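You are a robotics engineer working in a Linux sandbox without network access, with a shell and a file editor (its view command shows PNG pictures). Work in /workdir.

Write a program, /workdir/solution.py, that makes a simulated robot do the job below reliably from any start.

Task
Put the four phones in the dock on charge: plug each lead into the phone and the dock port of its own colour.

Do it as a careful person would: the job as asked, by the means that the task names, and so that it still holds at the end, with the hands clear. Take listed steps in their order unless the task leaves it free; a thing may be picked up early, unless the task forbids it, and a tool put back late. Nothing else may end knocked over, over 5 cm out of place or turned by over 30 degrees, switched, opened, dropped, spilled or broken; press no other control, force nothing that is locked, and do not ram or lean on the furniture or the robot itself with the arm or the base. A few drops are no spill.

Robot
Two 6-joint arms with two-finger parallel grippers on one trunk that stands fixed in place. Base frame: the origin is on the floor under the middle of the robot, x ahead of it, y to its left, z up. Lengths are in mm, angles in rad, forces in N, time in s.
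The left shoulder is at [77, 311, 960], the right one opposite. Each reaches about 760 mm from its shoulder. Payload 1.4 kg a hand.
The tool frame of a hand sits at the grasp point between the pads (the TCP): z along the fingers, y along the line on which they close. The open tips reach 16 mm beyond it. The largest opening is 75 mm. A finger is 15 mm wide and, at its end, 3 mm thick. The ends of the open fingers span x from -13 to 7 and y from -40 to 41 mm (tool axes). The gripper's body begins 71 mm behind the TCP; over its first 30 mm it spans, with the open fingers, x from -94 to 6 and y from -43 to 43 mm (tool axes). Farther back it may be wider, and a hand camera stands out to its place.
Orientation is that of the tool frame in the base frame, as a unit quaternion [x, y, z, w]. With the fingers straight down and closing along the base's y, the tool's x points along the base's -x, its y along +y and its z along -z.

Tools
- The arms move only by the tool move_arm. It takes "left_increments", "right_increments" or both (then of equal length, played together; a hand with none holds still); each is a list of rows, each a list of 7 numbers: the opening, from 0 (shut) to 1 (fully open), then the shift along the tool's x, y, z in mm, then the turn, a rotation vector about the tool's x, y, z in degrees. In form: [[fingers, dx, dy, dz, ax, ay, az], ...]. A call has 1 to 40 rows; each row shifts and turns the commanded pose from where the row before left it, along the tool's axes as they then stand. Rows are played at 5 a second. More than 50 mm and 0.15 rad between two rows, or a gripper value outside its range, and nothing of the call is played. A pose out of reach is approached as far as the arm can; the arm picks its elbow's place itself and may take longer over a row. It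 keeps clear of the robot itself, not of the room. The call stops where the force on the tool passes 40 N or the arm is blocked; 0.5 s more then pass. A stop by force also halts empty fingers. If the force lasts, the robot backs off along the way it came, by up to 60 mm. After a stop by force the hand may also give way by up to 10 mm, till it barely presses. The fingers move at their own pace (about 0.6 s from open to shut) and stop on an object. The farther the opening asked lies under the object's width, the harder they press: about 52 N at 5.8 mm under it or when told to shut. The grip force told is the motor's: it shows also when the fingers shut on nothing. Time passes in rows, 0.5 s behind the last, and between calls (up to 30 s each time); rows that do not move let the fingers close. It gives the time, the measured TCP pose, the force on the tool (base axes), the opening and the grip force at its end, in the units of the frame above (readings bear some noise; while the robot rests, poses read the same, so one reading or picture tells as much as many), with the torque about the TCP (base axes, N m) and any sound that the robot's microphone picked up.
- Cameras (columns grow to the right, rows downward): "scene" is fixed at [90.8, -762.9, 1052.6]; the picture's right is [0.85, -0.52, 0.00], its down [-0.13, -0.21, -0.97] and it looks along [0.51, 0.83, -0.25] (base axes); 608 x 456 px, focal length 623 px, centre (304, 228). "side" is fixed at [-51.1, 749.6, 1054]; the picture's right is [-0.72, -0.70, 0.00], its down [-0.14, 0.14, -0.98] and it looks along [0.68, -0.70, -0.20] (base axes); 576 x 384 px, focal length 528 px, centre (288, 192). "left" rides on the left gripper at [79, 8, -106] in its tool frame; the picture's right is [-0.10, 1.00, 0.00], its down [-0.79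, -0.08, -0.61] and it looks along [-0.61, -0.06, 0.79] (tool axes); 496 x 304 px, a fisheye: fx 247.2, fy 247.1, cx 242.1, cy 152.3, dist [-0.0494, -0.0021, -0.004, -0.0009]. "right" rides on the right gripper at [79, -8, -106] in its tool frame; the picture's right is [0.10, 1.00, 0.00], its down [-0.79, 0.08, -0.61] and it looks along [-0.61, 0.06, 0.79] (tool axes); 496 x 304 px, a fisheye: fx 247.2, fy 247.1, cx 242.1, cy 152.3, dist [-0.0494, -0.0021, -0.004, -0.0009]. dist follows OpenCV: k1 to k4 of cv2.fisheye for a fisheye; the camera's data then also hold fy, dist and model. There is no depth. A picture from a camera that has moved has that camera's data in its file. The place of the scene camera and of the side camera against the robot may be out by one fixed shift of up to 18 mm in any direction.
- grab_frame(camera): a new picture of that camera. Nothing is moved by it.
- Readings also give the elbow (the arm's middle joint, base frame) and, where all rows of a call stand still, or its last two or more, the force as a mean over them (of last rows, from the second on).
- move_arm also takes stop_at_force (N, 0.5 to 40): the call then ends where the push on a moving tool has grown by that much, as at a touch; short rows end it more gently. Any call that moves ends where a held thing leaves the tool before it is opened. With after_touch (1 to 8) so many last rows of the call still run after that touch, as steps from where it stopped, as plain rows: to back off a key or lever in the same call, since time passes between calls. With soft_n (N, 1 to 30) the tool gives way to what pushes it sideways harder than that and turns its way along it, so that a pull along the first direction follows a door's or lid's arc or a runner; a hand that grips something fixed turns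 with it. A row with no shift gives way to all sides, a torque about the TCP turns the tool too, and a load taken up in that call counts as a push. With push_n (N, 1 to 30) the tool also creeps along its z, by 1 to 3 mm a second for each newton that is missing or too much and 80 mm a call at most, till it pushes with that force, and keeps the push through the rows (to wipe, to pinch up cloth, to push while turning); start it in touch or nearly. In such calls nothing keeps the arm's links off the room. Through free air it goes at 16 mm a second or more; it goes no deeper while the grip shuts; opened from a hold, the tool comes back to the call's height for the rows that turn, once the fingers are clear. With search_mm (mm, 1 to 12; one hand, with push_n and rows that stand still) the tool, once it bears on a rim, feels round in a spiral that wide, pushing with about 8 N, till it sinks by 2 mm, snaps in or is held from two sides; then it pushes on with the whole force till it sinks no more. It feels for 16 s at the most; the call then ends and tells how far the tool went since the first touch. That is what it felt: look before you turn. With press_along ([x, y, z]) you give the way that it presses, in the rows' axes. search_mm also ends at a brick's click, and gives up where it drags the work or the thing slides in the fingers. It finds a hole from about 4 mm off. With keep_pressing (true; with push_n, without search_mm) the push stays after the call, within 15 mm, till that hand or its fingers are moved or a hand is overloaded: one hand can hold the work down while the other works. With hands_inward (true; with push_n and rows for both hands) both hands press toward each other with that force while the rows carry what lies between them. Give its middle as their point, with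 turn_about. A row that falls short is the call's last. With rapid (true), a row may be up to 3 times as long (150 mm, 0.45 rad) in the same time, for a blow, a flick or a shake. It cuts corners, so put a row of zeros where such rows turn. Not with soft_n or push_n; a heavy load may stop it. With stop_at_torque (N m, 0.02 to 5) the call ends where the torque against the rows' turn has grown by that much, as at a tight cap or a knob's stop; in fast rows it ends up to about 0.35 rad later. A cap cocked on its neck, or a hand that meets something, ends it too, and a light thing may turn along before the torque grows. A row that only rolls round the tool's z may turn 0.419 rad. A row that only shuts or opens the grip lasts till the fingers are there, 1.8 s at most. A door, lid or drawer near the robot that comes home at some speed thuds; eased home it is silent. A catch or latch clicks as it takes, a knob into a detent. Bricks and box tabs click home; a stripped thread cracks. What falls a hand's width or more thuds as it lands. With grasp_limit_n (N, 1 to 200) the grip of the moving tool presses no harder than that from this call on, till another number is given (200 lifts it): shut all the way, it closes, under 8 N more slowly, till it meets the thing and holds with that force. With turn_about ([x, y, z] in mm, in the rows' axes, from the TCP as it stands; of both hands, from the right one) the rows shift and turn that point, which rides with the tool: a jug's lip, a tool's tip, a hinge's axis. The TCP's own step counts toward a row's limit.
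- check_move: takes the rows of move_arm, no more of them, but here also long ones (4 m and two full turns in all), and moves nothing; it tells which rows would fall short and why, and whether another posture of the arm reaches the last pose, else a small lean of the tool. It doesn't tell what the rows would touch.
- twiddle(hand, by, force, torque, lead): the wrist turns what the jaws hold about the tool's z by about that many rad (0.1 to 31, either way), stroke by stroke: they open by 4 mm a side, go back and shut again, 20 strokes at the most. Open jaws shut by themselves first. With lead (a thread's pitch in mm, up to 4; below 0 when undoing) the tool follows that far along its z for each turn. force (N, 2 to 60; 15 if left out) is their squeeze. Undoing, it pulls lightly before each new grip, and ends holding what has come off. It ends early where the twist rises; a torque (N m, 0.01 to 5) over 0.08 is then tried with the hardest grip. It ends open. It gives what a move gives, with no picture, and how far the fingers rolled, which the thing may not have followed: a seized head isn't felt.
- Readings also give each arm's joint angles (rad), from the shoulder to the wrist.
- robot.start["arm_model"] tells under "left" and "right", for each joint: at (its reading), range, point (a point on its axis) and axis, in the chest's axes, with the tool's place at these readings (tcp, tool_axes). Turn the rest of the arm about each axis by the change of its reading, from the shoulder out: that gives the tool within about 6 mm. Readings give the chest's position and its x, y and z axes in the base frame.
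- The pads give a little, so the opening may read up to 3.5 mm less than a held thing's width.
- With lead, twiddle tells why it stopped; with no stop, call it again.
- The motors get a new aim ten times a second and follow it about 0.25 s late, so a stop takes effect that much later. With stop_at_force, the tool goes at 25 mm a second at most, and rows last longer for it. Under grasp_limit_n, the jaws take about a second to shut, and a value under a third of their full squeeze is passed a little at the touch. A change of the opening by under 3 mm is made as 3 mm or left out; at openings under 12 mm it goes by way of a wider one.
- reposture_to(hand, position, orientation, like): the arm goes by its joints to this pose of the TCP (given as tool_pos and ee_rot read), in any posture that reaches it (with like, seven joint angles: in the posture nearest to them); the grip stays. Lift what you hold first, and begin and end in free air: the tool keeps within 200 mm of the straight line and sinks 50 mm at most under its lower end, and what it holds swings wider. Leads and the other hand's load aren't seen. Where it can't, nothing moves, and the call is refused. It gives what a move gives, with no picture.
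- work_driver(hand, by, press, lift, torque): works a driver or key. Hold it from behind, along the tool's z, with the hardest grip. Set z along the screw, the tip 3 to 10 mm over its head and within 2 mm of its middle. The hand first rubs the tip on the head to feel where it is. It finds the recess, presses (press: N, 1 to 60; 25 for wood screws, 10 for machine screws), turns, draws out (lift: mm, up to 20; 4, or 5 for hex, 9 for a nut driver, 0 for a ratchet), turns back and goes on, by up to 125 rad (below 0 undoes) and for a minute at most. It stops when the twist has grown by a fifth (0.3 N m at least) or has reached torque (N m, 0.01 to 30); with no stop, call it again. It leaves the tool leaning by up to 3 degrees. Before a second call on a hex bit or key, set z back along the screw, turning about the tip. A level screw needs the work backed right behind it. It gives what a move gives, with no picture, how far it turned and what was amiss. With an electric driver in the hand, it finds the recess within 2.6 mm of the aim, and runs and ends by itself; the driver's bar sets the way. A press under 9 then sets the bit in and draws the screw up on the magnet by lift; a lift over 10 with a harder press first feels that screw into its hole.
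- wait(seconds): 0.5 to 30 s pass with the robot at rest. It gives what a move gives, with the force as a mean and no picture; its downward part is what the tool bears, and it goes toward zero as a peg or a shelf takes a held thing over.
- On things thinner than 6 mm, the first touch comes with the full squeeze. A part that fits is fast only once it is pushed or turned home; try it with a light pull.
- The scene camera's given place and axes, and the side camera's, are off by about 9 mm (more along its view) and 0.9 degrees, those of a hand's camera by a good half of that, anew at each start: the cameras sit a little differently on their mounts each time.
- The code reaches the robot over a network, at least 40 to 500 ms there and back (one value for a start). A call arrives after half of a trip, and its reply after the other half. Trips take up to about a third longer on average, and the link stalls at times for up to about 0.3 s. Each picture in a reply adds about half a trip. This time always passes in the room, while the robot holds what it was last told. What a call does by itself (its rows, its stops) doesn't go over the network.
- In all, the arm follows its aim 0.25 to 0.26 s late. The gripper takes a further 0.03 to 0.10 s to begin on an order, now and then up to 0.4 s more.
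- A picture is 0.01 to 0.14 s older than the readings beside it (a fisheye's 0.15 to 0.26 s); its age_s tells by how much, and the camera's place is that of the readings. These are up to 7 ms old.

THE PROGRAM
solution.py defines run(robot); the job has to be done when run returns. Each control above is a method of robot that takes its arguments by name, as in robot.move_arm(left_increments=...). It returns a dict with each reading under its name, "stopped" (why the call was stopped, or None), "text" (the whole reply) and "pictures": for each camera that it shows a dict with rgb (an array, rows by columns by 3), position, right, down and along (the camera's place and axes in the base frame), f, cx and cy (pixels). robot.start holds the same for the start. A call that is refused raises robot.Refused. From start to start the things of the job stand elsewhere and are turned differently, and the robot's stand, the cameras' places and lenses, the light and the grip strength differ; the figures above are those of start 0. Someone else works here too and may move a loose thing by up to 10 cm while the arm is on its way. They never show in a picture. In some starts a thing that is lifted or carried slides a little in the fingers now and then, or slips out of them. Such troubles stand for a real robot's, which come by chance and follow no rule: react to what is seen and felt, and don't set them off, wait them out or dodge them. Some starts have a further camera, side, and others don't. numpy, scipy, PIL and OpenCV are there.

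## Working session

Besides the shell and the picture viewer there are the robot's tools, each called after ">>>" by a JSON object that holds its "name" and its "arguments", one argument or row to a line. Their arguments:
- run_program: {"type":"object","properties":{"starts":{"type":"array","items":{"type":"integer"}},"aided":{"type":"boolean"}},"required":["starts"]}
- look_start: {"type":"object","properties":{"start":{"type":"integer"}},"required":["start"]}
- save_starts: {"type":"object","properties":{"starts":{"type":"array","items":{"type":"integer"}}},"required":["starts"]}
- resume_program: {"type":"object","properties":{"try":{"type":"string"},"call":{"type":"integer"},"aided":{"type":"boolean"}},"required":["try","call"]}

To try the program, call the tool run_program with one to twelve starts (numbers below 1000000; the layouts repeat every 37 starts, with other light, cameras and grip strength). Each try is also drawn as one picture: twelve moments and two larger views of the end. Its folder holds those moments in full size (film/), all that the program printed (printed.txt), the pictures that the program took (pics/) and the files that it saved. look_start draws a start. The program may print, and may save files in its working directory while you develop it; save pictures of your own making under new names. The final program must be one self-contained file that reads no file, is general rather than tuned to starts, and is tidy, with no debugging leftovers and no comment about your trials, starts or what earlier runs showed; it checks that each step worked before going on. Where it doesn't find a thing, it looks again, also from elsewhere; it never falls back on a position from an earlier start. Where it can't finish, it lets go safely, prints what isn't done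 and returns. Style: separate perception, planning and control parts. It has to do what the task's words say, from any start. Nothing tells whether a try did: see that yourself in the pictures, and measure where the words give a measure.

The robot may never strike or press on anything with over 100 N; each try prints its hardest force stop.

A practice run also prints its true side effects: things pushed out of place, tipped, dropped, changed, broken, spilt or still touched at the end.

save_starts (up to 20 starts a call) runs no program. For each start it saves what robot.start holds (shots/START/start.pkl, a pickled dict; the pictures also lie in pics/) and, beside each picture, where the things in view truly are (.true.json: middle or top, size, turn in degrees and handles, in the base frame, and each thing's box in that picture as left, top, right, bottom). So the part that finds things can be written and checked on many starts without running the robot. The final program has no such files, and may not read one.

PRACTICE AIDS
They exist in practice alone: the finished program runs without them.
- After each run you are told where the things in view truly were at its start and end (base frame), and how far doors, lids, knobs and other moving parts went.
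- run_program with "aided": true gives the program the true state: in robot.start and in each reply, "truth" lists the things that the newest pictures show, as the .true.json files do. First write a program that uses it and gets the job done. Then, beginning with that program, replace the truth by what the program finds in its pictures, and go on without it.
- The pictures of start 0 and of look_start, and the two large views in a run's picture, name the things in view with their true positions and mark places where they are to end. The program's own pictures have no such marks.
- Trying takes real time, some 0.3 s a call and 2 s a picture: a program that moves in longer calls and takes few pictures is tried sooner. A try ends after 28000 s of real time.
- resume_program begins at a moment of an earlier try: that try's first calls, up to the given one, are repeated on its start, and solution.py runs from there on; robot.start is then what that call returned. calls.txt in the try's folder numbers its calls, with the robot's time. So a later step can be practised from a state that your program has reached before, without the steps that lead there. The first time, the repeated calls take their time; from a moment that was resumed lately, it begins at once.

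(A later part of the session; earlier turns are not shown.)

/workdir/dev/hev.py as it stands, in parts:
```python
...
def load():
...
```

```bash
cd /workdir && sed -n 1,420p solution.py
```

```text
"""Put the four phones in the dock on charge.

Each lead goes with its wide plug into the dock port of its colour and with its slim plug
into the phone of its colour. All fine work is guided by the hand cameras.

Lengths are in mm, forces in N and turns in degrees (joint angles in rad). Unless said
otherwise, poses are in the dock frame: its origin lies on the bench under the middle of the
dock's front, x points into the dock, y to the left and z up.
"""
import contextlib
import copy
import functools
import itertools
import re
from collections import namedtuple

import cv2
import numpy as np
from scipy.ndimage import gaussian_filter1d, maximum_filter
from scipy.spatial.transform import Rotation

# ======================================================================================
# Shapes of the things and of the hand
# ======================================================================================

# The body of a plug and the length of its metal tip.
PlugShape = namedtuple("PlugShape", "name length width height tip")
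WIDE = PlugShape("wide", 26.0, 16.0, 9.0, 9.0)
SLIM = PlugShape("slim", 23.0, 13.0, 8.0, 7.0)
PLUG_ROUNDING = 1.0
# A lead lies in a U: at these distances behind a plug its cord bulges out by so much.
CORD_BULGE = (60, 120, 145), (0, 6, 3)

COLOURS = ("yellow", "purple", "green", "orange")
BENCH_HEIGHT = 720.0
DOCK_DEPTH, DOCK_HALF_WIDTH, DOCK_TOP = 144.0, 185.0, 58.0
# Lowest and highest corners of the dock's body and of the phones on it.
DOCK_BOXES = [((0, -DOCK_HALF_WIDTH, 0), (DOCK_DEPTH, DOCK_HALF_WIDTH, 44)), ((0, -170, 0), (DOCK_DEPTH, 170, DOCK_TOP))]
RAILS_Y, RAIL_TOP = (164.0, 82.0, 0.0, -82.0, -164.0), 54.0
DOCK_PORTS_Y, DOCK_PORT_Z = (164.0, 82.0, -82.0, -164.0), 22.0
PHONE_PORTS_Y, PHONE_PORT_Z = (123.0, 41.0, -41.0, -123.0), 51.0

FULL_OPENING = 75.0
# The corner of the fingertips on the camera's side, in the tool frame. A "hand pose" has its
# origin there and the tool's axes.
TIP_CORNER = np.array([7.0, 0.0, 16.0])
# Sections of a finger in the hand frame: z, x of its far edge, thickness.
FINGER_SECTIONS = np.array([[0, -11, 3], [-16, -23, 6], [-36, -42, 17], [-56, -67, 29], [-74, -101, 38]], float)

X_AXIS, Y_AXIS, Z_AXIS = np.eye(3)


class Trouble(Exception):
    """A step did not work out."""


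# ======================================================================================
# Geometry
# ======================================================================================

def frame(rotation=None, origin=(0.0, 0.0, 0.0)):
    pose = np.eye(4)
    if rotation is not None:
        pose[:3, :3] = rotation
    pose[:3, 3] = origin
    return pose


def invert(pose):
    return frame(pose[:3, :3].T, -pose[:3, :3].T @ pose[:3, 3])


def carry(pose, points):
    return np.asarray(points, float) @ pose[:3, :3].T + pose[:3, 3]


def twist(vector):
    """The pose of a shift and a rotation vector."""
    return frame(cv2.Rodrigues(np.radians(np.asarray(vector[3:], float)))[0], vector[:3])


def untwist(pose):
    return np.r_[pose[:3, 3], Rotation.from_matrix(pose[:3, :3]).as_rotvec(degrees=True)]


def level(x, y, z, yaw=0.0):
    return twist([x, y, z, 0, 0, yaw])


def shifted(pose, by):
    return frame(pose[:3, :3], pose[:3, 3] + by)


def apart(pose, other):
    return float(np.linalg.norm(pose[:3, 3] - other[:3, 3]))


def moved(before, after, point):
    """How a point of a thing has shifted from one pose of the thing to another, along its former axes."""
    return carry(invert(before) @ after, point) - point


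def heading(pose):
    """The yaw of a plug or of a hand, read from its y axis."""
    return float(np.degrees(np.arctan2(-pose[0, 1], pose[1, 1])))


def bearing(start, end):
    """The yaw of the way from one point to another."""
    return float(np.degrees(np.arctan2(end[1] - start[1], end[0] - start[0])))


def at_height(pose, height):
    return shifted(pose, (0, 0, height - pose[2, 3]))


def flat(pose, height=0.0):
    """A level pose with the place and the heading of this one."""
    return level(*pose[:2, 3], height, heading(pose))


def hand_at(site, tilt, roll=0.0):
    """Fingers down at a level site, leaning back by tilt so that the camera looks along its x."""
    return site @ twist([0, 0, 0, roll, 0, 0]) @ twist([0, 0, 0, 0, 180 - tilt, 0])


def hand_pose(point, yaw, tilt):
    return hand_at(level(*point, yaw), tilt)


def unit(vectors):
    return vectors / (np.linalg.norm(vectors, axis=-1, keepdims=True) + 1e-9)


def rotation_of(columns):
    u, _, vt = np.linalg.svd(np.array(columns, float).T)
    return u @ vt


def in_sight(points, eye, boxes):
    """Which points can be seen from eye past the boxes."""
    seen = np.ones(points.shape[:-1], bool)
    for low, high in boxes:
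        near, far = ((np.asarray(corner) + margin - eye) / (points - eye + 1e-9) for corner, margin in ((low, -2), (high, 2)))
        seen &= np.minimum(near, far).max(axis=-1) > np.minimum(1, np.maximum(near, far).min(axis=-1))
    return seen


def port_pose(slot, shape):
    """The pose of a plug that is home in its port."""
    if shape is WIDE:
        return level(0, DOCK_PORTS_Y[slot], DOCK_PORT_Z)
    return level(0, PHONE_PORTS_Y[slot], PHONE_PORT_Z)


# ======================================================================================
# Perception
# ======================================================================================

# Spans of (log(R/G), log(B/G)) from glare to shade: the four colours, then grey, wood and other things around.
HUE_SPANS = np.array([[[0.17, -0.92], [0.2, -2.1]], [[0.22, 0.5], [0.55, 0.95]], [[-0.58, -0.36], [-1.2, -0.58]],
                      [[0.48, -0.52], [0.72, -1.25]], [[0, 0], [0.17, -0.56]], [[-0.15, -0.5], [0, -0.6]],
                      [[-0.55, 0.08], [-0.4, 0.6]], [[0.55, 0], [1.5, 0]]], np.float32)
HUES = HUE_SPANS.mean(axis=1)
DARK = -1

# Points on the edges of a model, with the way out of its paint, the way along the edge and the
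# index of the paint's colour (or DARK).
Outline = namedtuple("Outline", "points outward along paint")
Fit = namedtuple("Fit", "values pose information inliers share snugness")


def join(outlines):
    return Outline(*(np.concatenate(parts) for parts in zip(*outlines)))


def select(outline, keep):
    return Outline(*(part[keep] for part in outline))


def edge(start, end, places, outward, paint):
    start, end = np.asarray(start, float), np.asarray(end, float)
    count = len(places)
    return Outline(start + np.outer(places, end - start), np.tile(outward, (count, 1)).astype(float),
                   np.tile(unit(end - start), (count, 1)), np.full(count, paint))


def rectangle(middle, half_u, half_v, counts, paint, hole=False):
    """The outline of a painted rectangle, or of a rectangular hole in paint."""
    sides = []
    for across, along, count in ((half_v, half_u, counts[0]), (half_u, half_v, counts[1])):
        places = np.linspace(0.14, 0.86, count) if count > 1 else [0.5]
        for side in (across, -across):
            sides.append(edge(middle + side - along, middle + side + along, places,
                              unit(-side if hole else side), paint))
    return join(sides)


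def dock_outline(paints, eye, plug_boxes):
    """The coloured squares on the dock's front, the ports and the screens, as far as seen from eye."""
    front, top = [], []
    for slot, paint in enumerate(paints):
        port, phone_port = port_pose(slot, WIDE)[:3, 3], port_pose(slot, SLIM)[:3, 3]
        front += [rectangle(port - 0.8 * Z_AXIS, 15 * Y_AXIS, 14.65 * Z_AXIS, (8, 8), paint),
                  rectangle(port, 7.05 * Y_AXIS, 3.25 * Z_AXIS, (5, 1), paint, hole=True),
                  rectangle(phone_port, 5.5 * Y_AXIS, 2.2 * Z_AXIS, (4, 2), paint, hole=True)]
        screen = np.array([69.8, phone_port[1], DOCK_TOP])
        top.append(rectangle(screen, 63.7 * X_AXIS, 30.5 * Y_AXIS, (14, 6), paint, hole=True))
    outline = join([select(face, unit(eye - face.points) @ normal > 0.14)
                    for face, normal in ((join(front), -X_AXIS), (join(top), Z_AXIS))])
    return select(outline, in_sight(outline.points, eye, plug_boxes))


def fingertip_outline(opening):
    """The fingertips as the hand's own camera sees them, in the hand frame."""
    parts = []
    for side in (1, -1):
        corners = np.array([[0, 5.6, -16], [0, 2.75, 0], [0, 0, 0], [-11, 0, -0.2], [-23, 0, -13.6]])
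        corners[:, 1] = side * (corners[:, 1] + opening / 2)
        places = (np.linspace(0.05, 0.88, 8), (0.35, 0.5, 0.65), np.linspace(0.25, 0.9, 4), np.linspace(0.15, 0.95, 6))
        outwards = (side * Y_AXIS, Z_AXIS, -side * Y_AXIS, -side * Y_AXIS)
        parts += [edge(a, b, p, o, DARK) for a, b, p, o in zip(corners, corners[1:], places, outwards)]
    return join(parts)


def plug_outline(shape, paint, eye):
    """The silhouette of a plug's body from eye, less what its cord hides.

    The plug frame has its origin where the metal tip leaves the body, and x along the tip.
    """
    half = np.array([shape.length, shape.width, shape.height]) / 2 - PLUG_ROUNDING
    middle = np.array([-shape.length / 2, 0, 0])
    parts = []
    for axis, count in enumerate((7, 9, 4)):
        along = np.eye(3)[axis]
        for signs in itertools.product((1, -1), repeat=2):
            corner = np.insert(np.array(signs, float), axis, 0.0)
            centre = middle + corner * half
            normal = unit(np.cross(along, eye - centre))
            normal *= np.sign(normal @ corner)
            if np.all(normal * corner >= 0):
                rim, reach = centre + PLUG_ROUNDING * normal, along * (half[axis] - 0.8)
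                parts.append(edge(rim - reach, rim + reach, np.linspace(0, 1, count), normal, paint))
    outline = join(parts)
    cord = np.outer(-shape.length - np.arange(0, 22, 2.0), X_AXIS) - eye
    sights = unit(outline.points - eye)
    misses = np.linalg.norm(np.cross(sights[:, None], cord[None]), axis=2)
    return select(outline, (misses > np.interp(np.arange(11), (0, 5), (4.2, 3.3))).all(axis=1))


class Picture:
    """A picture of a hand camera, with its lens and a map of how like each colour it is."""

    def __init__(self, data):
        self.rgb = data["rgb"].astype(np.float32)
        self.focal = np.array([data["f"], data.get("fy", data["f"])])
        self.centre = np.array([data["cx"], data["cy"]])
        self.lens = np.r_[np.array(data["dist"])[::-1], 1.0]
        self.read_pose = frame(rotation_of([data["right"], data["down"], data["along"]]), data["position"])
        smooth = cv2.GaussianBlur(self.rgb, (0, 0), 0.7) + 3
        self.hue = np.log(smooth[..., [0, 2]] / smooth[..., 1:2])
        offset, span = self.hue[:, :, None] - HUE_SPANS[:, 0], HUE_SPANS[:, 1] - HUE_SPANS[:, 0]
        offset -= np.clip((offset * span).sum(axis=-1) / (span ** 2).sum(axis=-1), 0, 1)[..., None] * span
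        distance = (offset ** 2).sum(axis=-1) / (2 * 0.14 ** 2)
        weight = np.exp(distance.min(axis=-1, keepdims=True) - distance)
        self.brightness = smooth.max(axis=-1)
        lit = (cv2.GaussianBlur(self.brightness, (0, 0), 1.5) > 12).astype(np.float32)
        self.visible = cv2.erode(lit, np.ones((7, 7), np.uint8), borderValue=0)
        self.likeness = (weight / weight.sum(axis=-1, keepdims=True))[..., :4] * lit[..., None]

    def project(self, points):
        radius = np.hypot(points[..., 0], points[..., 1]) + 1e-9
        angle = np.arctan2(radius, points[..., 2])
        bent = np.where(angle < 1.45, angle * np.polyval(self.lens, angle ** 2), 9.0)
        return points[..., :2] * (bent / radius)[..., None] * self.focal + self.centre

    @staticmethod
    def sample(image, pixels):
        flat = pixels.reshape(-1, 2).astype(np.float32)
        grid = np.vstack([flat, np.zeros((-len(flat) % 512, 2), np.float32)]).reshape(-1, 512, 2)
        values = cv2.remap(image, grid, None, cv2.INTER_LINEAR).reshape(-1, *image.shape[2:])
        return values[:len(flat)].reshape(pixels.shape[:-1] + image.shape[2:])

    def hide(self, points):
        """Take what a body with these corners covers out of the visible part."""
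        hull = cv2.convexHull(np.rint(self.project(points)).astype(np.int32))
        cv2.fillConvexPoly(self.visible, hull, 0.0)
        cv2.polylines(self.visible, [hull], True, 0.0, 3)

    def hide_fingers(self, hand_in_camera, opening):
        for side in (1, -1):
            rings = [[[x, side * (opening / 2 + y), z] for x, y in ((0, 0), (0, thick), (far, 0), (far / 2, thick))]
                     for z, far, thick in FINGER_SECTIONS]
            for low, high in zip(rings, rings[1:]):
                self.hide(carry(hand_in_camera, low + high))


def find_edges(picture, pose, outline, reach, masked, on_bench):
    """Search across each point of an outline for its edge, up to reach pixels either way.

    Returns the places found, the directions of search and which of them can be trusted.
    """
    pixels = picture.project(carry(pose, outline.points))
    along = unit(picture.project(carry(pose, outline.points + outline.along)) - pixels)
    across = np.c_[along[:, 1], -along[:, 0]]
    scale = ((picture.project(carry(pose, outline.points + outline.outward)) - pixels) * across).sum(axis=1)
    across *= np.sign(scale)[:, None]
    steps = np.arange(-reach - 3, reach + 3.01, 0.5)
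    line = pixels[:, None] + steps[:, None] * across[:, None]
    rgb = sum(picture.sample(picture.rgb, line + 0.8 * k * along[:, None]) for k in (-1, 0, 1)) / 3
    change = 2 * gaussian_filter1d(rgb, 1.2, axis=1, order=1)
    contrast = np.linalg.norm(change - 0.6 * change.mean(axis=2, keepdims=True), axis=2)
    inner, outer = slice(2, -10), slice(10, -2)
    if DARK in outline.paint:
        light = rgb.max(axis=2)
        fitting = 1.0 * (light[:, outer] > 1.4 * light[:, inner]) * (light[:, inner] < 110)
    else:
        likeness = np.take_along_axis(picture.sample(picture.likeness, line), outline.paint[:, None, None], 2)[..., 0]
        colour = np.linalg.norm(rgb - rgb.mean(axis=2, keepdims=True), axis=2) * likeness
        fitting = np.where((likeness[:, inner] > 0.3) & (colour[:, outer] < 0.6 * colour[:, inner]), 1.0, 0.25 * (reach <= 2))
        if on_bench:
            hue = picture.sample(picture.hue, line)
            gain = ((hue[:, inner] - hue[:, outer]) * unit(HUES[outline.paint, None] - hue[:, outer])).sum(axis=2)
            plain = picture.sample(picture.likeness, line)[:, outer].sum(axis=2) < 0.3
            fitting = np.maximum(fitting, plain * np.clip((gain - 0.06) / 0.25, 0, 1))
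    fitting *= (contrast[:, 6:-6] >= contrast[:, 5:-7]) & (contrast[:, 6:-6] > contrast[:, 7:-5])
    score = fitting * contrast[:, 6:-6] * np.exp(-0.5 * (steps[6:-6] / (0.8 * reach)) ** 2)
    rows, best = np.arange(len(pixels)), score.argmax(axis=1) + 6
    before, peak, after = contrast[rows, best - 1], contrast[rows, best], contrast[rows, best + 1]
    offset = steps[best] + 0.25 * np.clip((before - after) / np.minimum(before - 2 * peak + after, -1e-6), -2, 2)
    seen = np.abs(scale) > 0.25
    if masked:
        seen &= picture.sample(picture.visible, pixels) > 0.99
    return pixels + offset[:, None] * across, across, seen & (score.max(axis=1) > 1.2), seen


def fit_outline(picture, outline, place, spread, start=None, reaches=(3, 2, 1.5), masked=True):
    """Fit a model's edges to a picture.

    place(values) is the model's pose in the camera, and the values are expected to be zero
    within spread. outline is an Outline, or a function of the camera's place in the model.
    """
    spread = np.asarray(spread, float)
    values = np.zeros(len(spread)) if start is None else np.array(start, float)
    for reach in reaches:
        pose = place(values)
        edges = outline(invert(pose)[:3, 3]) if callable(outline) else outline
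        found, across, good, seen = find_edges(picture, pose, edges, reach, masked, callable(outline))
        points, found, across = edges.points[good], found[good], across[good]
        noise = max(0.4, reach / 4)

        def misfit(trial):
            return ((picture.project(carry(place(trial), points)) - found) * across).sum(axis=1) / noise

        for _ in range(4):
            error = misfit(values)
            slopes = np.stack([(misfit(values + 0.01 * step) - error) / 0.01 for step in np.eye(len(values))], axis=1)
            weighted = slopes.T / (1 + error ** 2)
            information = weighted @ slopes / 2
            values -= np.linalg.solve(information + np.diag(spread ** -2), weighted @ error / 2 + values / spread ** 2)
    errors, count = np.abs(misfit(values)) * noise, max(1, seen.sum())
    inliers = int((errors < 0.7).sum())
    return Fit(values, place(values), information, inliers, inliers / count, np.exp(-2 * errors ** 2).sum() / count)


def find_camera_mount(pictures, given_mount):
    """Where the camera truly sits on the hand, from pictures of the wide open fingers."""
    outline = fingertip_outline(FULL_OPENING)
    lateral = np.arange(-15, 15.1, 1.5)
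    shifts = np.array(list(itertools.product(lateral, lateral, np.arange(-27, 27.1, 3))))
    to_camera = invert(given_mount)
    rim = carry(to_camera, outline.points)[None] - shifts[:, None]
    outward = 1.3 * outline.outward @ to_camera[:3, :3].T
    lens = pictures[0]
    inside, outside = lens.project(rim - outward), lens.project(rim + outward)
    score = 0
    for picture in pictures:
        light = np.log(picture.brightness + 10)
        score = score + np.clip(picture.sample(light, outside) - picture.sample(light, inside), -0.3, 0.7).sum(axis=1)
    start = np.r_[shifts[score.argmax()], 0, 0, 0]
    fits = [fit_outline(picture, outline, lambda v: invert(given_mount @ twist(v)), [8, 8, 15, 0.4, 0.4, 0.4],
                        start, masked=False) for picture in pictures]
    best = max(fit.share for fit in fits)
    good = [fit.values for fit in fits if fit.share > 0.8 * best]
    return given_mount @ twist(np.median(good, axis=0)) if best > 0.8 else None


def dock_marks():
    """Points that show the colour of a slot (positive weight) or must not: x, y, z, slot, weight."""
    marks = []
    for slot, (port_y, phone_y) in enumerate(zip(DOCK_PORTS_Y, PHONE_PORTS_Y)):
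        marks += [(0, port_y + y, DOCK_PORT_Z + z, slot, 1.0) for y in (-10, 10) for z in (-9, 8)]
        marks += [(0, port_y + y, DOCK_PORT_Z + z, slot, -0.7) for y, z in ((-24, 0), (24, 0), (0, -23))]
        marks += [(0, phone_y + y, PHONE_PORT_Z + 1, slot, 1.0) for y in (-26, -14, 14, 26)]
        marks += [(x, phone_y + y, DOCK_TOP - 1, slot, 0.7) for x in (20, 55, 90, 125) for y in (-33.5, 33.5)]
        marks += [(x, phone_y + y, DOCK_TOP, slot, -0.7) for x in (22, 110) for y in (-16, 16)]
    return np.array(marks, float)


def score_dock_poses(picture, poses, blur):
    """For each pose of the dock in the camera, how well each slot shows each colour."""
    marks = dock_marks()
    points = np.einsum("kij,nj->kni", poses[:, :3, :3], marks[:, :3]) + poses[:, None, :3, 3]
    shown = picture.sample(cv2.GaussianBlur(picture.likeness, (0, 0), blur), picture.project(points))
    return (shown * marks[:, 4, None].astype(np.float32)).reshape(len(poses), 4, -1, 4).sum(axis=2)


def search_dock(picture, camera):
    """Search the bench for the dock. Returns its pose in camera's frame of reference and the
    colours of its slots from left to right, or None."""
    orders = np.array(list(itertools.permutations(range(4))))
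    to_camera = invert(camera)
    best, spans = np.array([470.0, 0.0, BENCH_HEIGHT, 0.0]), ((220, 7), (330, 7), (0, 1), (24, 6))
    for blur in (3.0, 1.5, 0.8):
        grid = best + np.array(list(itertools.product(*(np.arange(-s, s + 0.1, step) for s, step in spans))))
        turns = Rotation.from_rotvec(np.outer(grid[:, 3], Z_AXIS), degrees=True).as_matrix()
        poses = np.tile(np.eye(4), (len(grid), 1, 1))
        poses[:, :3, :3], poses[:, :3, 3] = turns, grid[:, :3]
        shown = np.concatenate([score_dock_poses(picture, to_camera @ part, blur)
                                for part in np.array_split(poses, 1 + len(poses) // 4000)])
```

```bash
cd /workdir && ls runs | tail -14; for s in 364 366 368 369; do d=$(ls -d runs/095*${s}* 2>/dev/null | head -1); echo "== $d"; ls $d | head; cat $d/printed.txt | head -30; done; grep -n "would not go in" solution.py
```

```text
092_start360
094_start357
095_start361
095_start362
095_start363
095_start364
095_start365
095_start366
095_start367
095_start368
095_start369
095_start370
095_start371
095_start372
== runs/095_start364
calls.txt
film
film.png
pics
printed.txt
solution.py
Setback: the plug would not go in.
== runs/095_start366
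calls.txt
film
film.png
pics
printed.txt
solution.py
Setback: the plug would not go in.
== runs/095_start368
calls.txt
film
film.png
pics
printed.txt
solution.py
Setback: the plug is not between the fingers.
== runs/095_start369
calls.txt
film
film.png
pics
printed.txt
solution.py
Setback: the plug would not go in.
1759:    raise Trouble("the plug would not go in")
```

View /workdir/runs/095_start364/film.png

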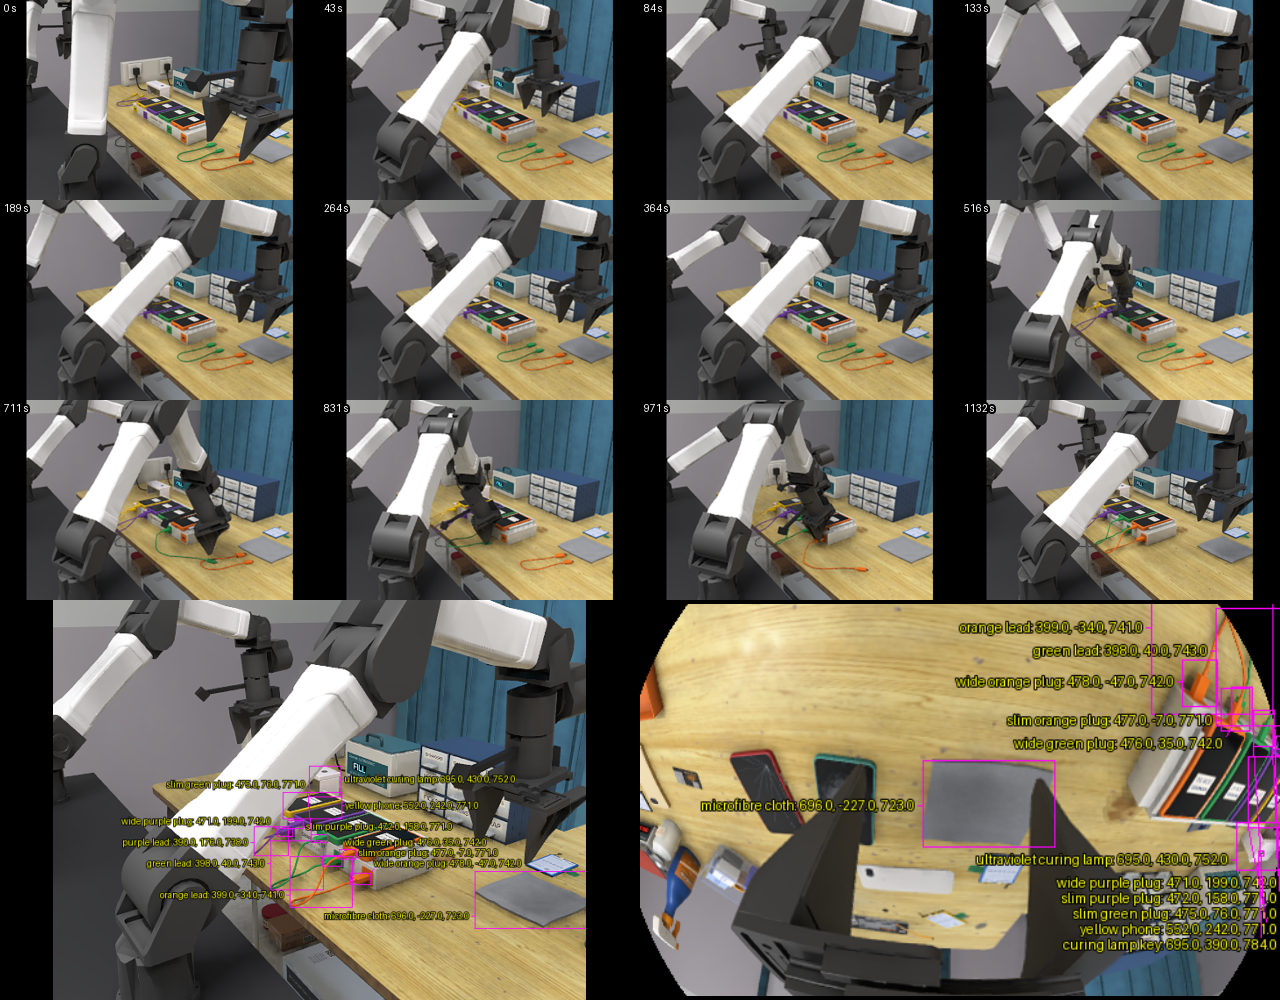

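```bash
cd /workdir && sed -n 1600,1800p solution.py
```

```text
def pinch_cord(arm, grip):
    """Take the cord of a lying plug from just above it."""
    site = flat(grip.hand)
    found = BenchMap(arm.look(), arm.camera, arm.dock.boxes(), site[:3, 3], 50).cord_near(grip.plug.paint, site)
    if found is None:
        raise Trouble("the cord is not where it was")
    hand = found @ invert(site) @ grip.hand
    if clearance(carry(hand, hand_hull(grip.opening)), arm.dock.boxes()) < 1:
        raise Trouble("the cord lies too near the dock")
    touch_bench(arm, hand)
    arm.set_opening(0)


def put_down(arm, way):
    """Set down what the fingers hold at the end of a way, and lift them clear of it."""
    try:
        arm.move(*way[:-1])
        touch_bench(arm, way[-1])
    finally:
        arm.set_opening(arm.width + 10)
        arm.move(shifted(arm.hand, HOVER_HEIGHT * Z_AXIS))


def rake(arm, way):
    """From just above the first pose of a way, draw the shut fingertips lightly over the bench."""
    arm.look()
    touch_bench(arm, way[0])
    lag, rise = invert(arm.read) @ arm.command, (arm.hand[2, 3] - way[0][2, 3]) * Z_AXIS
    arm.play([arm.reading_for(shifted(hand, rise)) @ lag for hand in way[1:]], speed=80)
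    arm.move(shifted(arm.hand, HOVER_HEIGHT * Z_AXIS))


def check_hold(arm, shape):
    if arm.width < shape.width - 4:
        raise Trouble("the plug is on edge in the fingers" if arm.width > shape.height - 3 else "the plug slipped out of the fingers")


def sight_dock(arm):
    """A picture that shows the dock where it is expected."""
    for play in (0.5, 2.0):
        picture = arm.look(play)
        if arm.sighting:
            return picture
    raise Trouble("the dock is not where it was")


def examine_plug(arm, shape, paint, held, port):
    """The pose that a plug has in the hand now, after it was taken as held."""
    check_hold(arm, shape)
    now = find_held_plug(arm.look(), arm.mount, shape, paint, held)
    if now is None:
        raise Trouble("the plug does not show between the fingers")
    change = untwist(invert(held) @ now)
    arm.load = shape, held @ twist(change / max(1, abs(change[4]) / PITCH_LIMIT))
    if abs(change[4]) > PITCH_LIMIT or not can_plug_in(arm, shape, now, port):
        raise Trouble("the plug has tipped in the fingers")
    return now


def hold_dock(arm, port_y):
    """Press the dock down with shut fingers, so that it stays put while a plug is pushed in."""
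    hand = next(arm.within_reach(hold_poses(arm, port_y)), None)
    if hand is None:
        raise Trouble("the other hand cannot reach the dock to hold it")
    above = shifted(hand, 16 * Z_AXIS)
    arm.fly(above, 0)
    arm.look()
    arm.settle(above, tolerance=(3, 1, 3))
    arm.brace()
    for share in (0, 0.5, 1):
        arm.press(at_height(hand, min(RAIL_TOP, arm.hand[2, 3])), -share * HOLD_FORCE * Z_AXIS)
    if arm.force[2] < HOLD_FORCE / 3:
        raise Trouble("the holding hand does not bear on the dock")


def line_up(arm, shape, held, aim):
    """Bring the tip of the held plug onto the axis of a port, then just before it.

    Returns False if it meets the dock too early, as a plug does that has slid forward in the fingers.
    """
    gap = max(5.0, -carry(arm.hand @ held, shape.tip * X_AXIS)[0])
    arm.move(*(before_port(aim, shape, distance) @ invert(held) for distance in (gap, 5.0)), speed=60)
    sight_dock(arm)
    goal = before_port(aim, shape, 2.0) @ invert(held)
    for turn in range(6):
        arm.settle(goal, carry(held, shape.tip * X_AXIS), (1.0, 0.4, 0.4), tries=3)
        check_hold(arm, shape)
        sight_dock(arm)
        miss = untwist(invert(aim) @ arm.hand @ held @ level(shape.tip + 2.0, 0, 0))
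        if np.all(np.abs(miss) < (1.5, 0.6, 0.7, 1.5, 1.5, 1.5)) or (turn >= 2 and miss[0] <= -2):
            break
    return miss[0] > -2


def push_in(arm, shape, held, aim, pushes):
    """Creep along a port till the plug's tip meets something, push with growing force till it
    snaps home, then take the force off. Returns whether the tip went into the port."""
    tip, snaps = carry(held, shape.tip * X_AXIS), arm.dock.snaps

    def place():
        return carry(invert(aim) @ arm.hand, tip)

    def depth():
        return place()[0]

    def hand_for(goal, pitch=0, aside=(0, 0)):
        return aim @ twist([0, *aside, 0, pitch, 0]) @ level(goal - shape.tip, 0, 0) @ invert(held)

    for goal in depth() + np.arange(1.5, 7, 1.5):
        arm.brace()
        depths = [depth()]
        arm.settle(hand_for(goal), tip, (0.6, 0.4, 0.4), tries=2)
        if depth() < goal - 1 or depth() > 3:
            break
    calibration, entered, trim = copy.deepcopy(arm.calibration), depth() > 4, np.zeros(3)
    with contextlib.suppress(Trouble):
        for force, pitch in pushes:
            if pitch and depths[-1] > shape.tip - 0.7:
                break
            # The port guides the plug: the hand follows it rather than bear against its sides.
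            aside, push = np.clip(place()[1:], (-1.5, -2.5), (1.5, 0.5)), np.array([force, 0, -2.0 * entered])
            arm.press(hand_for(np.clip(depths[-1], 0, shape.tip) + 1.5, pitch, aside), push + trim, tip)
            if arm.dock.snaps > snaps:
                break
            arm.look(1.5)
            if arm.sighting or depth() > shape.tip + GIVE_LIMIT:
                depths.append(depth())
                if depths[-1] > shape.tip + SLIP_LIMIT:
                    entered &= not arm.sighting
                    break
                entered |= depths[-1] > min(max(depths[1], 0) + 1.2, 4.5)
                if force >= ENTRY_FORCE and not entered:
                    break
            # Make up for what the felt push lacks; a hand that bears upwards would tip the plug and jam it.
            lacking = push + arm.force @ arm.calibration.dock[:3, :3]
            trim = np.clip(trim + 0.6 * (lacking - np.clip(lacking, -1.5, 1.5)), (0, 0, -18), (9, 0, 0))
    if arm.dock.snaps > snaps:
        entered, depths[1:] = True, [shape.tip]
    arm.calibration = calibration
    # The joints' friction leaves the fingers a little high when the load comes off.
    arm.ease_off((depths[-1] - depths[0] if entered else -2, 0, -1))
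    return entered


def insert(arm, shape, paint, held, port):
    """Plug the held plug in, trying again a little aside where it meets the rim."""
    plain_view = arm.hand
    for y, z in AIM_OFFSETS:
        aim = shifted(port, (0, y, z))
        now = examine_plug(arm, shape, paint, held, port)
        if not line_up(arm, shape, now, aim):
            arm.move(before_port(aim, shape, 10) @ invert(now), plain_view, speed=60)
            break
        if push_in(arm, shape, now, aim, STRAIGHT_PUSHES + ROCKING_PUSHES):
            return
        arm.move(before_port(aim, shape, 5) @ invert(now), plain_view, speed=60)
        arm.settle(plain_view, tolerance=(3, 5, 3), tries=2)
    raise Trouble("the plug would not go in")


def grasp_in_port(arm, shape, pose):
    """Take hold of a plug that stands part way in its port. Returns its pose in the hand."""
    held = holding(shape, GRIP_TILTS[shape][-1])
    hand = pose @ invert(held)
    for height in (60, 14):
        arm.fly(shifted(hand, height * Z_AXIS), shape.width + 8)
        arm.look()
    sight_dock(arm)
    arm.move(hand, speed=60)
    arm.settle(hand)
    close_on(arm, shape, held)
    return held


# ======================================================================================
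# The job
# ======================================================================================

# The inner leads go first, so that no plug is carried past the plugs of another lead.
SLOT_ORDER = (1, 0, 2, 3)
ROUNDS, TRIES_A_ROUND = 3, 10
# How far the dock is moved: back from the robot, off a cord under its side, off one under its rear corner, and in all.
BACK_PUSH, SIDE_PUSH, CORNER_CARRY, DOCK_LEEWAY = 35.0, 22.0, 28.0, 40.0
# How far a plug may seem to stand out; more is allowed once it has been pressed home, as phones have some play.
HOME_TOLERANCE, LATCHED_TOLERANCE = 1.5, 3.2


def persist(step, *arguments):
    """Do a step that the job cannot do without, beginning anew a few times if it goes wrong."""
    for _ in range(3):
        with contextlib.suppress(Trouble):
            return step(*arguments)
    return step(*arguments)


class Job:
    """Each arm plugs in the leads on its side while the other holds the dock."""

    def __init__(self, robot):
```

```bash
cd /workdir && head -5 runs/095_start364/calls.txt; wc -l runs/095_start36[4689]/calls.txt; cat dev/map.py; cat dev/ps.py; cat dev/show.sh; sed -n 1800,2121p solution.py
```

```text
1 0.3 s check_move
2 2.4 s move_arm
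3 2.7 s check_move
4 7.8 s move_arm
5 8.1 s grab_frame
  701 runs/095_start364/calls.txt
  780 runs/095_start366/calls.txt
  683 runs/095_start368/calls.txt
  756 runs/095_start369/calls.txt
 2920 total
"""map.py RUN: call, time, picture, and the tool's pose from the picture's data"""
import sys,glob,json,os,numpy as np
run=sys.argv[1]; lo,hi=(int(a) for a in sys.argv[2:4])
calls=[l.split() for l in open(f'/workdir/runs/{run}/calls.txt')]
grabs=[c for c in calls if c[3]=='grab_frame']
fs=sorted([f for f in glob.glob(f'/workdir/runs/{run}/pics/*.png') if not os.path.basename(f).startswith('000')],key=lambda f:int(os.path.basename(f).split('_')[0]))
print(len(grabs),len(fs))
for c,f in zip(grabs,fs):
    if lo<=int(c[0])<=hi:
        d=json.load(open(f[:-4]+'.json')); print(c[0],c[1],os.path.basename(f),np.round(d['position']),np.round(d['along'],2))
"""ps.py out cols scale RUN side from to [@crop]: sheet of a run's own pictures"""
import sys,glob,cv2,numpy as np,os
out,cols,k,run,side=sys.argv[1],int(sys.argv[2]),float(sys.argv[3]),sys.argv[4],sys.argv[5]
args=sys.argv[6:]; crop=(0,0,496,304)
if args[-1][0]=='@': crop=tuple(map(int,args.pop()[1:].split(',')))
fs=sorted(glob.glob(f'../runs/{run}/pics/*_{side}.png'),key=lambda f:int(os.path.basename(f).split('_')[0]))
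num=lambda f:int(os.path.basename(f).split('_')[0])
fs=[f for f in fs if (num(f) in map(int,args[0].split(',')) if len(args)==1 else int(args[0])<=num(f)<=int(args[1]))]
ims=[]
for f in fs:
    im=cv2.imread(f)[crop[1]:crop[3],crop[0]:crop[2]]
    im=cv2.resize((255*(im/255)**.8).astype(np.uint8),None,fx=k,fy=k,interpolation=cv2.INTER_CUBIC if k>1 else cv2.INTER_AREA)
    cv2.putText(im,str(num(f)),(3,14),0,.5,(0,0,255),2); ims.append(im)
while len(ims)%cols: ims.append(0*ims[0])
cv2.imwrite('/workdir/v/'+out,np.vstack([np.hstack(ims[i:i+cols]) for i in range(0,len(ims),cols)])); print(len(fs))
#!/bin/bash
# show.sh RUN [from] [to] [exclude regex]
grep -vE "${4:-look|frozen|check|tip|sound|heard}" /workdir/runs/$1/out.txt | awk -v a=${2:-0} -v b=${3:-99999} '{if ($1+0>0) n=$1+0; if (n>=a && n<=b) print}' | sed -E "s/array\(//g; s/\. +/ /g; s/\.,/,/g; s/\.\]/]/g; s/ +/ /g; s/\[ /[/g; s/'//g; s/\]\)/]/g" | cut -c1-${W:-190}
    def __init__(self, robot):
        self.dock = Dock()
        self.left, self.right = Arm(robot, "left", self.dock), Arm(robot, "right", self.dock)
        self.left.partner, self.right.partner = self.right, self.left
        self.takers = {(slot, shape): self.own_arm(slot) for slot in range(4) for shape in (WIDE, SLIM)}
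        self.plugged = set()
        self.tried, self.combs, self.found_at = [], 0, None

    def own_arm(self, slot):
        return self.left if DOCK_PORTS_Y[slot] > 0 else self.right

    def loose(self, slot):
        return [shape for shape in (WIDE, SLIM) if (slot, shape) not in self.plugged]

    def find_dock(self):
        for arm in (self.left, self.right):
            locate_dock(arm)
            park(arm)
        self.found_at = level(*(self.left.calibration.state + self.right.calibration.state)[Calibration.DOCK] / 2)

    def settle_dock(self):
        """Push the phones back, which slide forward when the dock is moved, and find it anew."""
        seat_phones(self.left)
        seat_phones(self.right)
        self.find_dock()

    def make_room(self, home):
        """Push the dock back if the hands do not fit between it and the robot; off its middle if it has been turned."""
        for _ in range(2):
            back, aside, _ = moved(home, self.left.calibration.dock, DOCK_DEPTH / 2 * X_AXIS)
            leeway = min(BACK_PUSH, np.sqrt(max(0, DOCK_LEEWAY ** 2 - aside ** 2))) - back
            distance = min(plan_room([self.own_arm(slot) for slot in range(4)]), leeway)
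            if distance < 8:
                return
            off_middle = np.clip(6 * heading(invert(home) @ self.left.calibration.dock), -41, 41)
            with self.attempt():
                push_dock(self.left, hand_pose((-12, off_middle, 25), 0, 30), X_AXIS, distance)
                self.settle_dock()

    def take_dock_off(self, slot):
        """Move the dock aside if it stands on the cord of a lead."""
        arm, sightings = self.own_arm(slot), []
        for pose in survey_poses(DOCK_PORTS_Y[slot], False)[:3]:
            arm.fly_near(pose)
            known = self.look_for_lead(arm, slot, sightings)
            if len(known) == 2:
                break
        depth, x = run_under_dock(known.values())
        if depth > 0 and x > DOCK_DEPTH / 2:
            home = self.found_at
            for _ in range(3):
                distance = CORNER_CARRY + arm.sign * moved(home, self.found_at, (x, arm.sign * DOCK_HALF_WIDTH, 0))[1]
                if distance > 12:
                    with self.attempt():
                        lift_dock(arm, distance)
                        self.find_dock()
        elif depth > -CORD_WIDTH:
            push_dock(arm, hand_at(level(70, arm.sign * (DOCK_HALF_WIDTH + 3), 26), 10, -arm.sign * 25), -arm.sign * Y_AXIS, SIDE_PUSH)
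            self.find_dock()

    def take_lead_off(self, upper, lower):
        """Lay a lead aside if it lies over the cord of another."""
        arm, sightings = self.own_arm(upper), []
        arm.fly_near(survey_poses(DOCK_PORTS_Y[upper], False)[0])
        plugs = self.look_for_lead(arm, upper, sightings).values()
        plug = next((plug for plug in plugs if plug.bench.lies_over(plug, self.dock.paints[lower])), None)
        if plug:
            arm.fly_near(hand_pose(plug.pose[:3, 3] + (-125, 0, 125), 0, 0))
            grip = plan_lift(arm, plug._replace(bench=BenchMap(arm.look(), arm.camera, self.dock.boxes(), plug.pose[:3, 3], 200)))
            if grip:
                arm.fly(shifted(grip.hand, HOVER_HEIGHT * Z_AXIS), grip.opening)
                self.use(arm, upper, grip)

    def get_ready(self):
        """Find the dock, free the inner leads of what lies on them, and make room for the hands."""
        persist(self.right.fly_near, hand_pose((330, -400, 230), 0, 10))
        persist(self.find_dock)
        home = self.left.calibration.dock
        for inner, outer in ((1, 0), (2, 3)):
            with self.attempt():
                self.take_lead_off(outer, inner)
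            with self.attempt():
                self.take_dock_off(inner)
            persist(park, self.own_arm(inner))
        if apart(home, self.left.calibration.dock) > 6:
            with self.attempt():
                self.settle_dock()
        self.make_room(home)

    def share_out_ports(self):
        """A port that is out of its arm's reach goes to the other arm."""
        for (slot, shape), arm in self.takers.items():
            port = port_pose(slot, shape)
            if not serves(arm, shape, port) and serves(arm.partner, shape, port):
                self.takers[slot, shape] = arm.partner

    def look_for_lead(self, arm, slot, sightings, near=None):
        """Look ahead, or at a plug near the hand, and bring the sightings of a lead's lying plugs up to date.

        Returns the likeliest of them by shape.
        """
        picture = arm.look()
        middle, radius = (near.pose[:3, 3], 110) if near else (arm.camera[:3, 3] + 140 * X_AXIS, 260)
        bench = BenchMap(picture, arm.camera, self.dock.boxes(), middle, radius)
        seen = find_plugs(picture, arm.camera, bench, self.dock.paints[slot], self.loose(slot))
        sightings[:] = merge_sightings(sightings, seen, bench)
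        return {plug.shape: plug for plug in best_reading(sightings, lambda plug: plug.quality - 0.37 + 60 / plug.distance)}

    def grips(self, arm, slot, known, fussy):
        """The ways to go on with a lead's lying plugs, the best first; None for those that don't work.

        The plug next to the dock should go first: the cord keeps its bend, and so it lies down without a loop.
        A plug that is the other arm's to take is only brought within its reach.
        """
        plugs, movable = sorted(known.values(), key=lambda plug: abs(plug.pose[1, 3])), []
        for plug, uncrowded in itertools.product(plugs, (True, False) if fussy else (False,)):
            taker, port = self.takers[slot, plug.shape], port_pose(slot, plug.shape)
            if taker is arm:
                yield plan_grip(arm, plug, port, uncrowded)
                if not arm.can_reach(*route(arm.hand, port_approach(plug.shape, port, GRIP_TILTS[plug.shape][-1], 4))):
                    continue
            elif is_easy(taker, plug.shape, flat(plug.pose, plug.shape.height / 2)):
                return
            movable.append((arm, taker, plug, [other for other in plugs if other is not plug], uncrowded))
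            yield plan_shift(*movable[-1])
            yield plan_draw(*movable[-1], PULL)
        yield from (plan_draw(*move, HOOK) for move in movable)

    def is_worth_trying(self, grip):
        return grip is not None and sum(old.kind == grip.kind and coincide(old.plug, grip.plug) for old in self.tried) < 2

    def approach_lead(self, arm, slot, fussy):
        """Find a lead's loose plugs and hover over the best grip. Returns it, or None."""
        sightings, poses = [], survey_poses(DOCK_PORTS_Y[slot], len(self.loose(slot)) == 1)
        park(arm.partner)
        for pose in poses:
            arm.fly_near(pose)
            known = self.look_for_lead(arm, slot, sightings)
            for _ in range(5):
                if len(known) < len(self.loose(slot)) and pose is not poses[-1]:
                    break
                grip = next(filter(self.is_worth_trying, self.grips(arm, slot, known, fussy)), None)
                if grip is None:
                    return None
                arm.fly(shifted(grip.hand, HOVER_HEIGHT * Z_AXIS), grip.opening)
                if grip.kind in (PLUG_IN, SHIFT):
                    known = self.look_for_lead(arm, slot, sightings, grip.plug)
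                    grip = follow_plug(arm, grip, known.get(grip.plug.shape))
                if grip:
                    return grip
        return None

    def let_go_in_port(self, slot, shape):
        arm = self.takers[slot, shape]
        self.dock.occupied.add((slot, shape))
        arm.set_opening(shape.width + 8)
        park(arm.partner)
        arm.move(shifted(arm.hand, HOVER_HEIGHT * Z_AXIS), speed=60)

    def plug_in(self, slot, shape, held):
        """Carry the held plug to its port and plug it in. One that is held badly is laid down there with its cord slack."""
        arm, port, snaps = self.takers[slot, shape], port_pose(slot, shape), self.dock.snaps
        tethered = len(self.loose(slot)) == 1
        try:
            arm.move(shifted(arm.hand, SLIDE_HEIGHT * Z_AXIS), speed=40)
            arm.move(*plan_carry(arm, shape, held, port, tethered))
            check_hold(arm, shape)
            hold_dock(arm.partner, port[1, 3])
            insert(arm, shape, self.dock.paints[slot], held, port)
        except Trouble:
            if arm.width > 2:
                put_down(arm, plan_rest(arm, *arm.load, port, tethered))
            raise
        if self.dock.snaps > snaps:
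            self.dock.latched.add((slot, shape))
        self.let_go_in_port(slot, shape)

    def push_home(self, slot, shape, out):
        """Push a plug home that stands out of its port by this much."""
        arm, port = self.takers[slot, shape], port_pose(slot, shape)
        hold_dock(arm.partner, port[1, 3])
        try:
            push_in(arm, shape, grasp_in_port(arm, shape, shifted(port, -out * X_AXIS)), port, STRAIGHT_PUSHES)
            self.dock.latched.add((slot, shape))
        finally:
            self.let_go_in_port(slot, shape)

    def stand_out(self, slot, shape):
        """Look how far a plug stands out of its port: 0 if it is home, None if it is not seen in the port."""
        arm, port = self.takers[slot, shape], port_pose(slot, shape)
        tolerance, views = (LATCHED_TOLERANCE, 1) if (slot, shape) in self.dock.latched else (HOME_TOLERANCE, 2)
        outs, sighted = [], False
        park(arm.partner)
        for pose in port_views(arm.sign, port[1, 3]):
            arm.fly_near(pose)
            with contextlib.suppress(Trouble):
                picture, sighted = sight_dock(arm), True
                out = find_seated_plug(picture, invert(arm.sighting.pose), shape, self.dock.paints[slot], port)
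                outs += [] if out is None else [out]
            if sum(out < tolerance for out in outs) >= views:
                return 0
        if not sighted:
            raise Trouble("the dock is not where it was")
        return max(np.median(outs), tolerance) if outs else None

    def verify(self, slot, shape):
        """See whether a plug is home, and push it home if it stands out."""
        out = self.stand_out(slot, shape)
        self.plugged.discard((slot, shape))
        if out:
            self.push_home(slot, shape, out)
            out = self.stand_out(slot, shape)
        if out is None:
            self.dock.occupied.discard((slot, shape))
        elif out == 0:
            self.plugged.add((slot, shape))

    def verify_all(self):
        self.dock.popped = False
        for slot, shape in sorted(self.plugged):
            with self.attempt():
                self.verify(slot, shape)

    def recover(self):
        """Bring both hands clear, and find the dock anew if it has moved."""
        for arm in (self.left, self.right):
            park(arm)
        self.left.fly_near(hand_pose((-30, 100, 150), 0, 5))
        dock = self.left.calibration.dock
        self.left.look(2.0)
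        sighted = self.left.sighting is not None
        park(self.left)
        corners = np.outer((1, -1), DOCK_HALF_WIDTH * Y_AXIS)
        if not sighted or np.linalg.norm(moved(dock, self.left.calibration.dock, corners), axis=1).max() > 7:
            self.find_dock()

    @contextlib.contextmanager
    def attempt(self):
        """Tell of a step that goes wrong, and get ready to go on."""
        try:
            yield
        except Trouble as trouble:
            print(f"Setback: {trouble}.")
            persist(self.recover)

    def use(self, arm, slot, grip):
        """Do what a grip was planned for, from just above it."""
        self.tried.append(grip)
        if grip.kind == PLUG_IN:
            self.plug_in(slot, grip.plug.shape, pick_up(arm, grip))
            self.verify(slot, grip.plug.shape)
        elif grip.kind == HOOK:
            rake(arm, [grip.hand, *grip.way[1:-1]])
        else:
            (pick_up if grip.kind == SHIFT else pinch_cord)(arm, grip)
            put_down(arm, grip.way)

    def comb_out(self, slot):
        """Bring out the loose end of a lead whose other end is plugged in. Returns whether there was a way to."""
        arm = self.own_arm(slot)
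        way = next((plan_comb(arm, slot, shape) for shape in (WIDE, SLIM) if (slot, shape) in self.plugged), None)
        if way is None or self.combs >= 2:
            return False
        self.combs += 1
        park(arm.partner)
        arm.fly(shifted(way[0], HOVER_HEIGHT * Z_AXIS), 0)
        rake(arm, way)
        return True

    def advance(self, slot, fussy):
        """Plug in one end of a lead, or move it so that this can be done. Returns whether there was a way to."""
        for shape in self.loose(slot):
            if (slot, shape) in self.dock.occupied:
                self.verify(slot, shape)
                return True
        for arm in dict.fromkeys([self.own_arm(slot)] + [self.takers[slot, shape] for shape in self.loose(slot)]):
            grip = self.approach_lead(arm, slot, fussy)
            if grip:
                self.use(arm, slot, grip)
                return True
        return self.comb_out(slot)

    def connect(self, slot):
        """Plug in both ends of a lead, as far as that can be done now."""
        self.tried, self.combs, tries = [], 0, 0
        for _ in range(TRIES_A_ROUND):
            self.share_out_ports()
            if self.dock.popped:
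                self.verify_all()
            loose = len(self.loose(slot))
            with self.attempt():
                if not loose or not self.advance(slot, tries < 2):
                    return
            tries = tries + 1 if len(self.loose(slot)) == loose else 0

    def work(self):
        self.get_ready()
        for _ in range(ROUNDS):
            for slot in SLOT_ORDER:
                self.connect(slot)
            self.verify_all()
            if len(self.plugged) == 8:
                return

    def finish(self):
        """Take the hands clear and tell what is left undone."""
        for arm in (self.left, self.right):
            with contextlib.suppress(Trouble):
                persist(park, arm)
        for slot in range(4):
            lead = f"the {COLOURS[self.dock.paints[slot]]} lead" if self.dock.paints else f"lead {slot + 1}"
            for shape in self.loose(slot):
                print(f"Not done: the {shape.name} plug of {lead} is not in its port.")


def run(robot):
    job = Job(robot)
    try:
        job.work()
    except (Trouble, robot.Refused) as trouble:
        print(f"Giving up: {trouble}.")
    job.finish()
```

```bash
cd /workdir && cat > dev/runs_near.py <<'E'
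"""runs_near.py RUN: stretches of pictures in which a hand camera is low (insertions, pick-ups)"""
import sys,glob,json,os,numpy as np
run=sys.argv[1]
calls=[l.split() for l in open(f'/workdir/runs/{run}/calls.txt')]
grabs=[c for c in calls if c[3]=='grab_frame']
fs=sorted([f for f in glob.glob(f'/workdir/runs/{run}/pics/*.png') if not os.path.basename(f).startswith('000')],key=lambda f:int(os.path.basename(f).split('_')[0]))
groups=[]
for c,f in zip(grabs,fs):
    d=json.load(open(f[:-4]+'.json')); p=np.array(d['position']); n,side=os.path.basename(f)[:-4].split('_')
    if groups and groups[-1][0]==side and np.linalg.norm(groups[-1][1]-p)<45: groups[-1][2].append((int(n),c[1]))
    else: groups.append([side,p,[(int(n),c[1])]])
for s,p,g in groups:
    if len(g)>=3: print(s,np.round(p),g[0],g[-1],len(g))
E
for s in 364 366 369; do echo == $s; python3 dev/runs_near.py 095_start$s; done
```

```text
== 364
left [322. 167. 818.] (113, '146.7') (135, '167.9') 7
left [385. 256. 819.] (188, '244.6') (202, '260.1') 3
left [313. 248. 808.] (218, '289.5') (233, '304.1') 5
left [335. 208. 808.] (243, '315.1') (249, '321.6') 4
left [492. 428. 816.] (271, '359.6') (287, '378.1') 3
left [318. 248. 821.] (303, '426.9') (325, '449.8') 8
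left [312. 330. 808.] (370, '526.1') (384, '542.4') 4
right [ 426. -118.  819.] (412, '588.6') (430, '609.4') 3
right [320. -12. 810.] (446, '656.3') (460, '672.7') 4
right [323.  69. 824.] (505, '747.7') (521, '764.5') 5
right [322.  70. 822.] (573, '850.0') (586, '864.8') 5
right [331. -53. 807.] (634, '962.5') (652, '980.9') 6
right [325. -14. 822.] (693, '1049.5') (712, '1070.3') 7
right [372. -93. 958.] (746, '1119.0') (755, '1127.7') 4
== 366
left [335.  51. 821.] (116, '150.6') (135, '169.3') 6
left [330. 132. 808.] (178, '237.5') (199, '259.9') 5
left [352.  92. 809.] (201, '262.6') (205, '266.9') 3
left [499. 349. 815.] (228, '303.0') (243, '321.1') 3
left [336. 133. 820.] (259, '367.1') (276, '385.9') 6
left [330. 214. 808.] (318, '456.8') (336, '476.9') 7
right [355. -91. 806.] (422, '626.1') (445, '651.9') 6
right [350. -52. 817.] (549, '810.7') (581, '846.0') 9
right [ 443. -269.  819.] (602, '881.2') (620, '903.9') 3
right [ 352. -215.  807.] (636, '955.2') (643, '963.4') 3
right [ 368. -173.  805.] (650, '972.2') (657, '979.0') 4
right [ 353. -134.  818.] (700, '1053.7') (714, '1068.6') 5
right [ 351. -134.  817.] (775, '1167.7') (796, '1191.5') 8
left [409. 140. 953.] (816, '1225.8') (825, '1235.1') 4
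== 369
left [452. 289. 835.] (116, '124.1') (132, '138.8') 3
left [249. 113. 842.] (151, '180.2') (217, '242.9') 22
left [324. 223. 819.] (246, '274.6') (270, '298.2') 4
left [233. 194. 807.] (284, '324.1') (300, '337.0') 5
left [227. 194. 808.] (357, '419.3') (375, '433.8') 6
left [247. 152. 808.] (377, '435.7') (381, '438.8') 3
left [232. 197. 819.] (425, '522.0') (442, '536.5') 6
left [240. 236. 806.] (489, '604.2') (502, '615.9') 6
right [ 491. -124.  821.] (525, '651.9') (544, '670.3') 3
right [237.   3. 809.] (562, '716.8') (586, '736.5') 8
right [233.  44. 821.] (628, '792.9') (645, '808.0') 6
right [ 235. -124.  809.] (692, '891.4') (707, '905.4') 4
right [237. -41. 821.] (753, '970.0') (767, '982.0') 6
```

```bash
cd /workdir/dev && python3 ps.py a364.png 4 0.65 095_start364 right 500 590 && python3 ps.py a366.png 4 0.65 095_start366 right 695 800 && python3 ps.py a369.png 4 0.65 095_start369 left 280 385
```

```text
13
17
18
```

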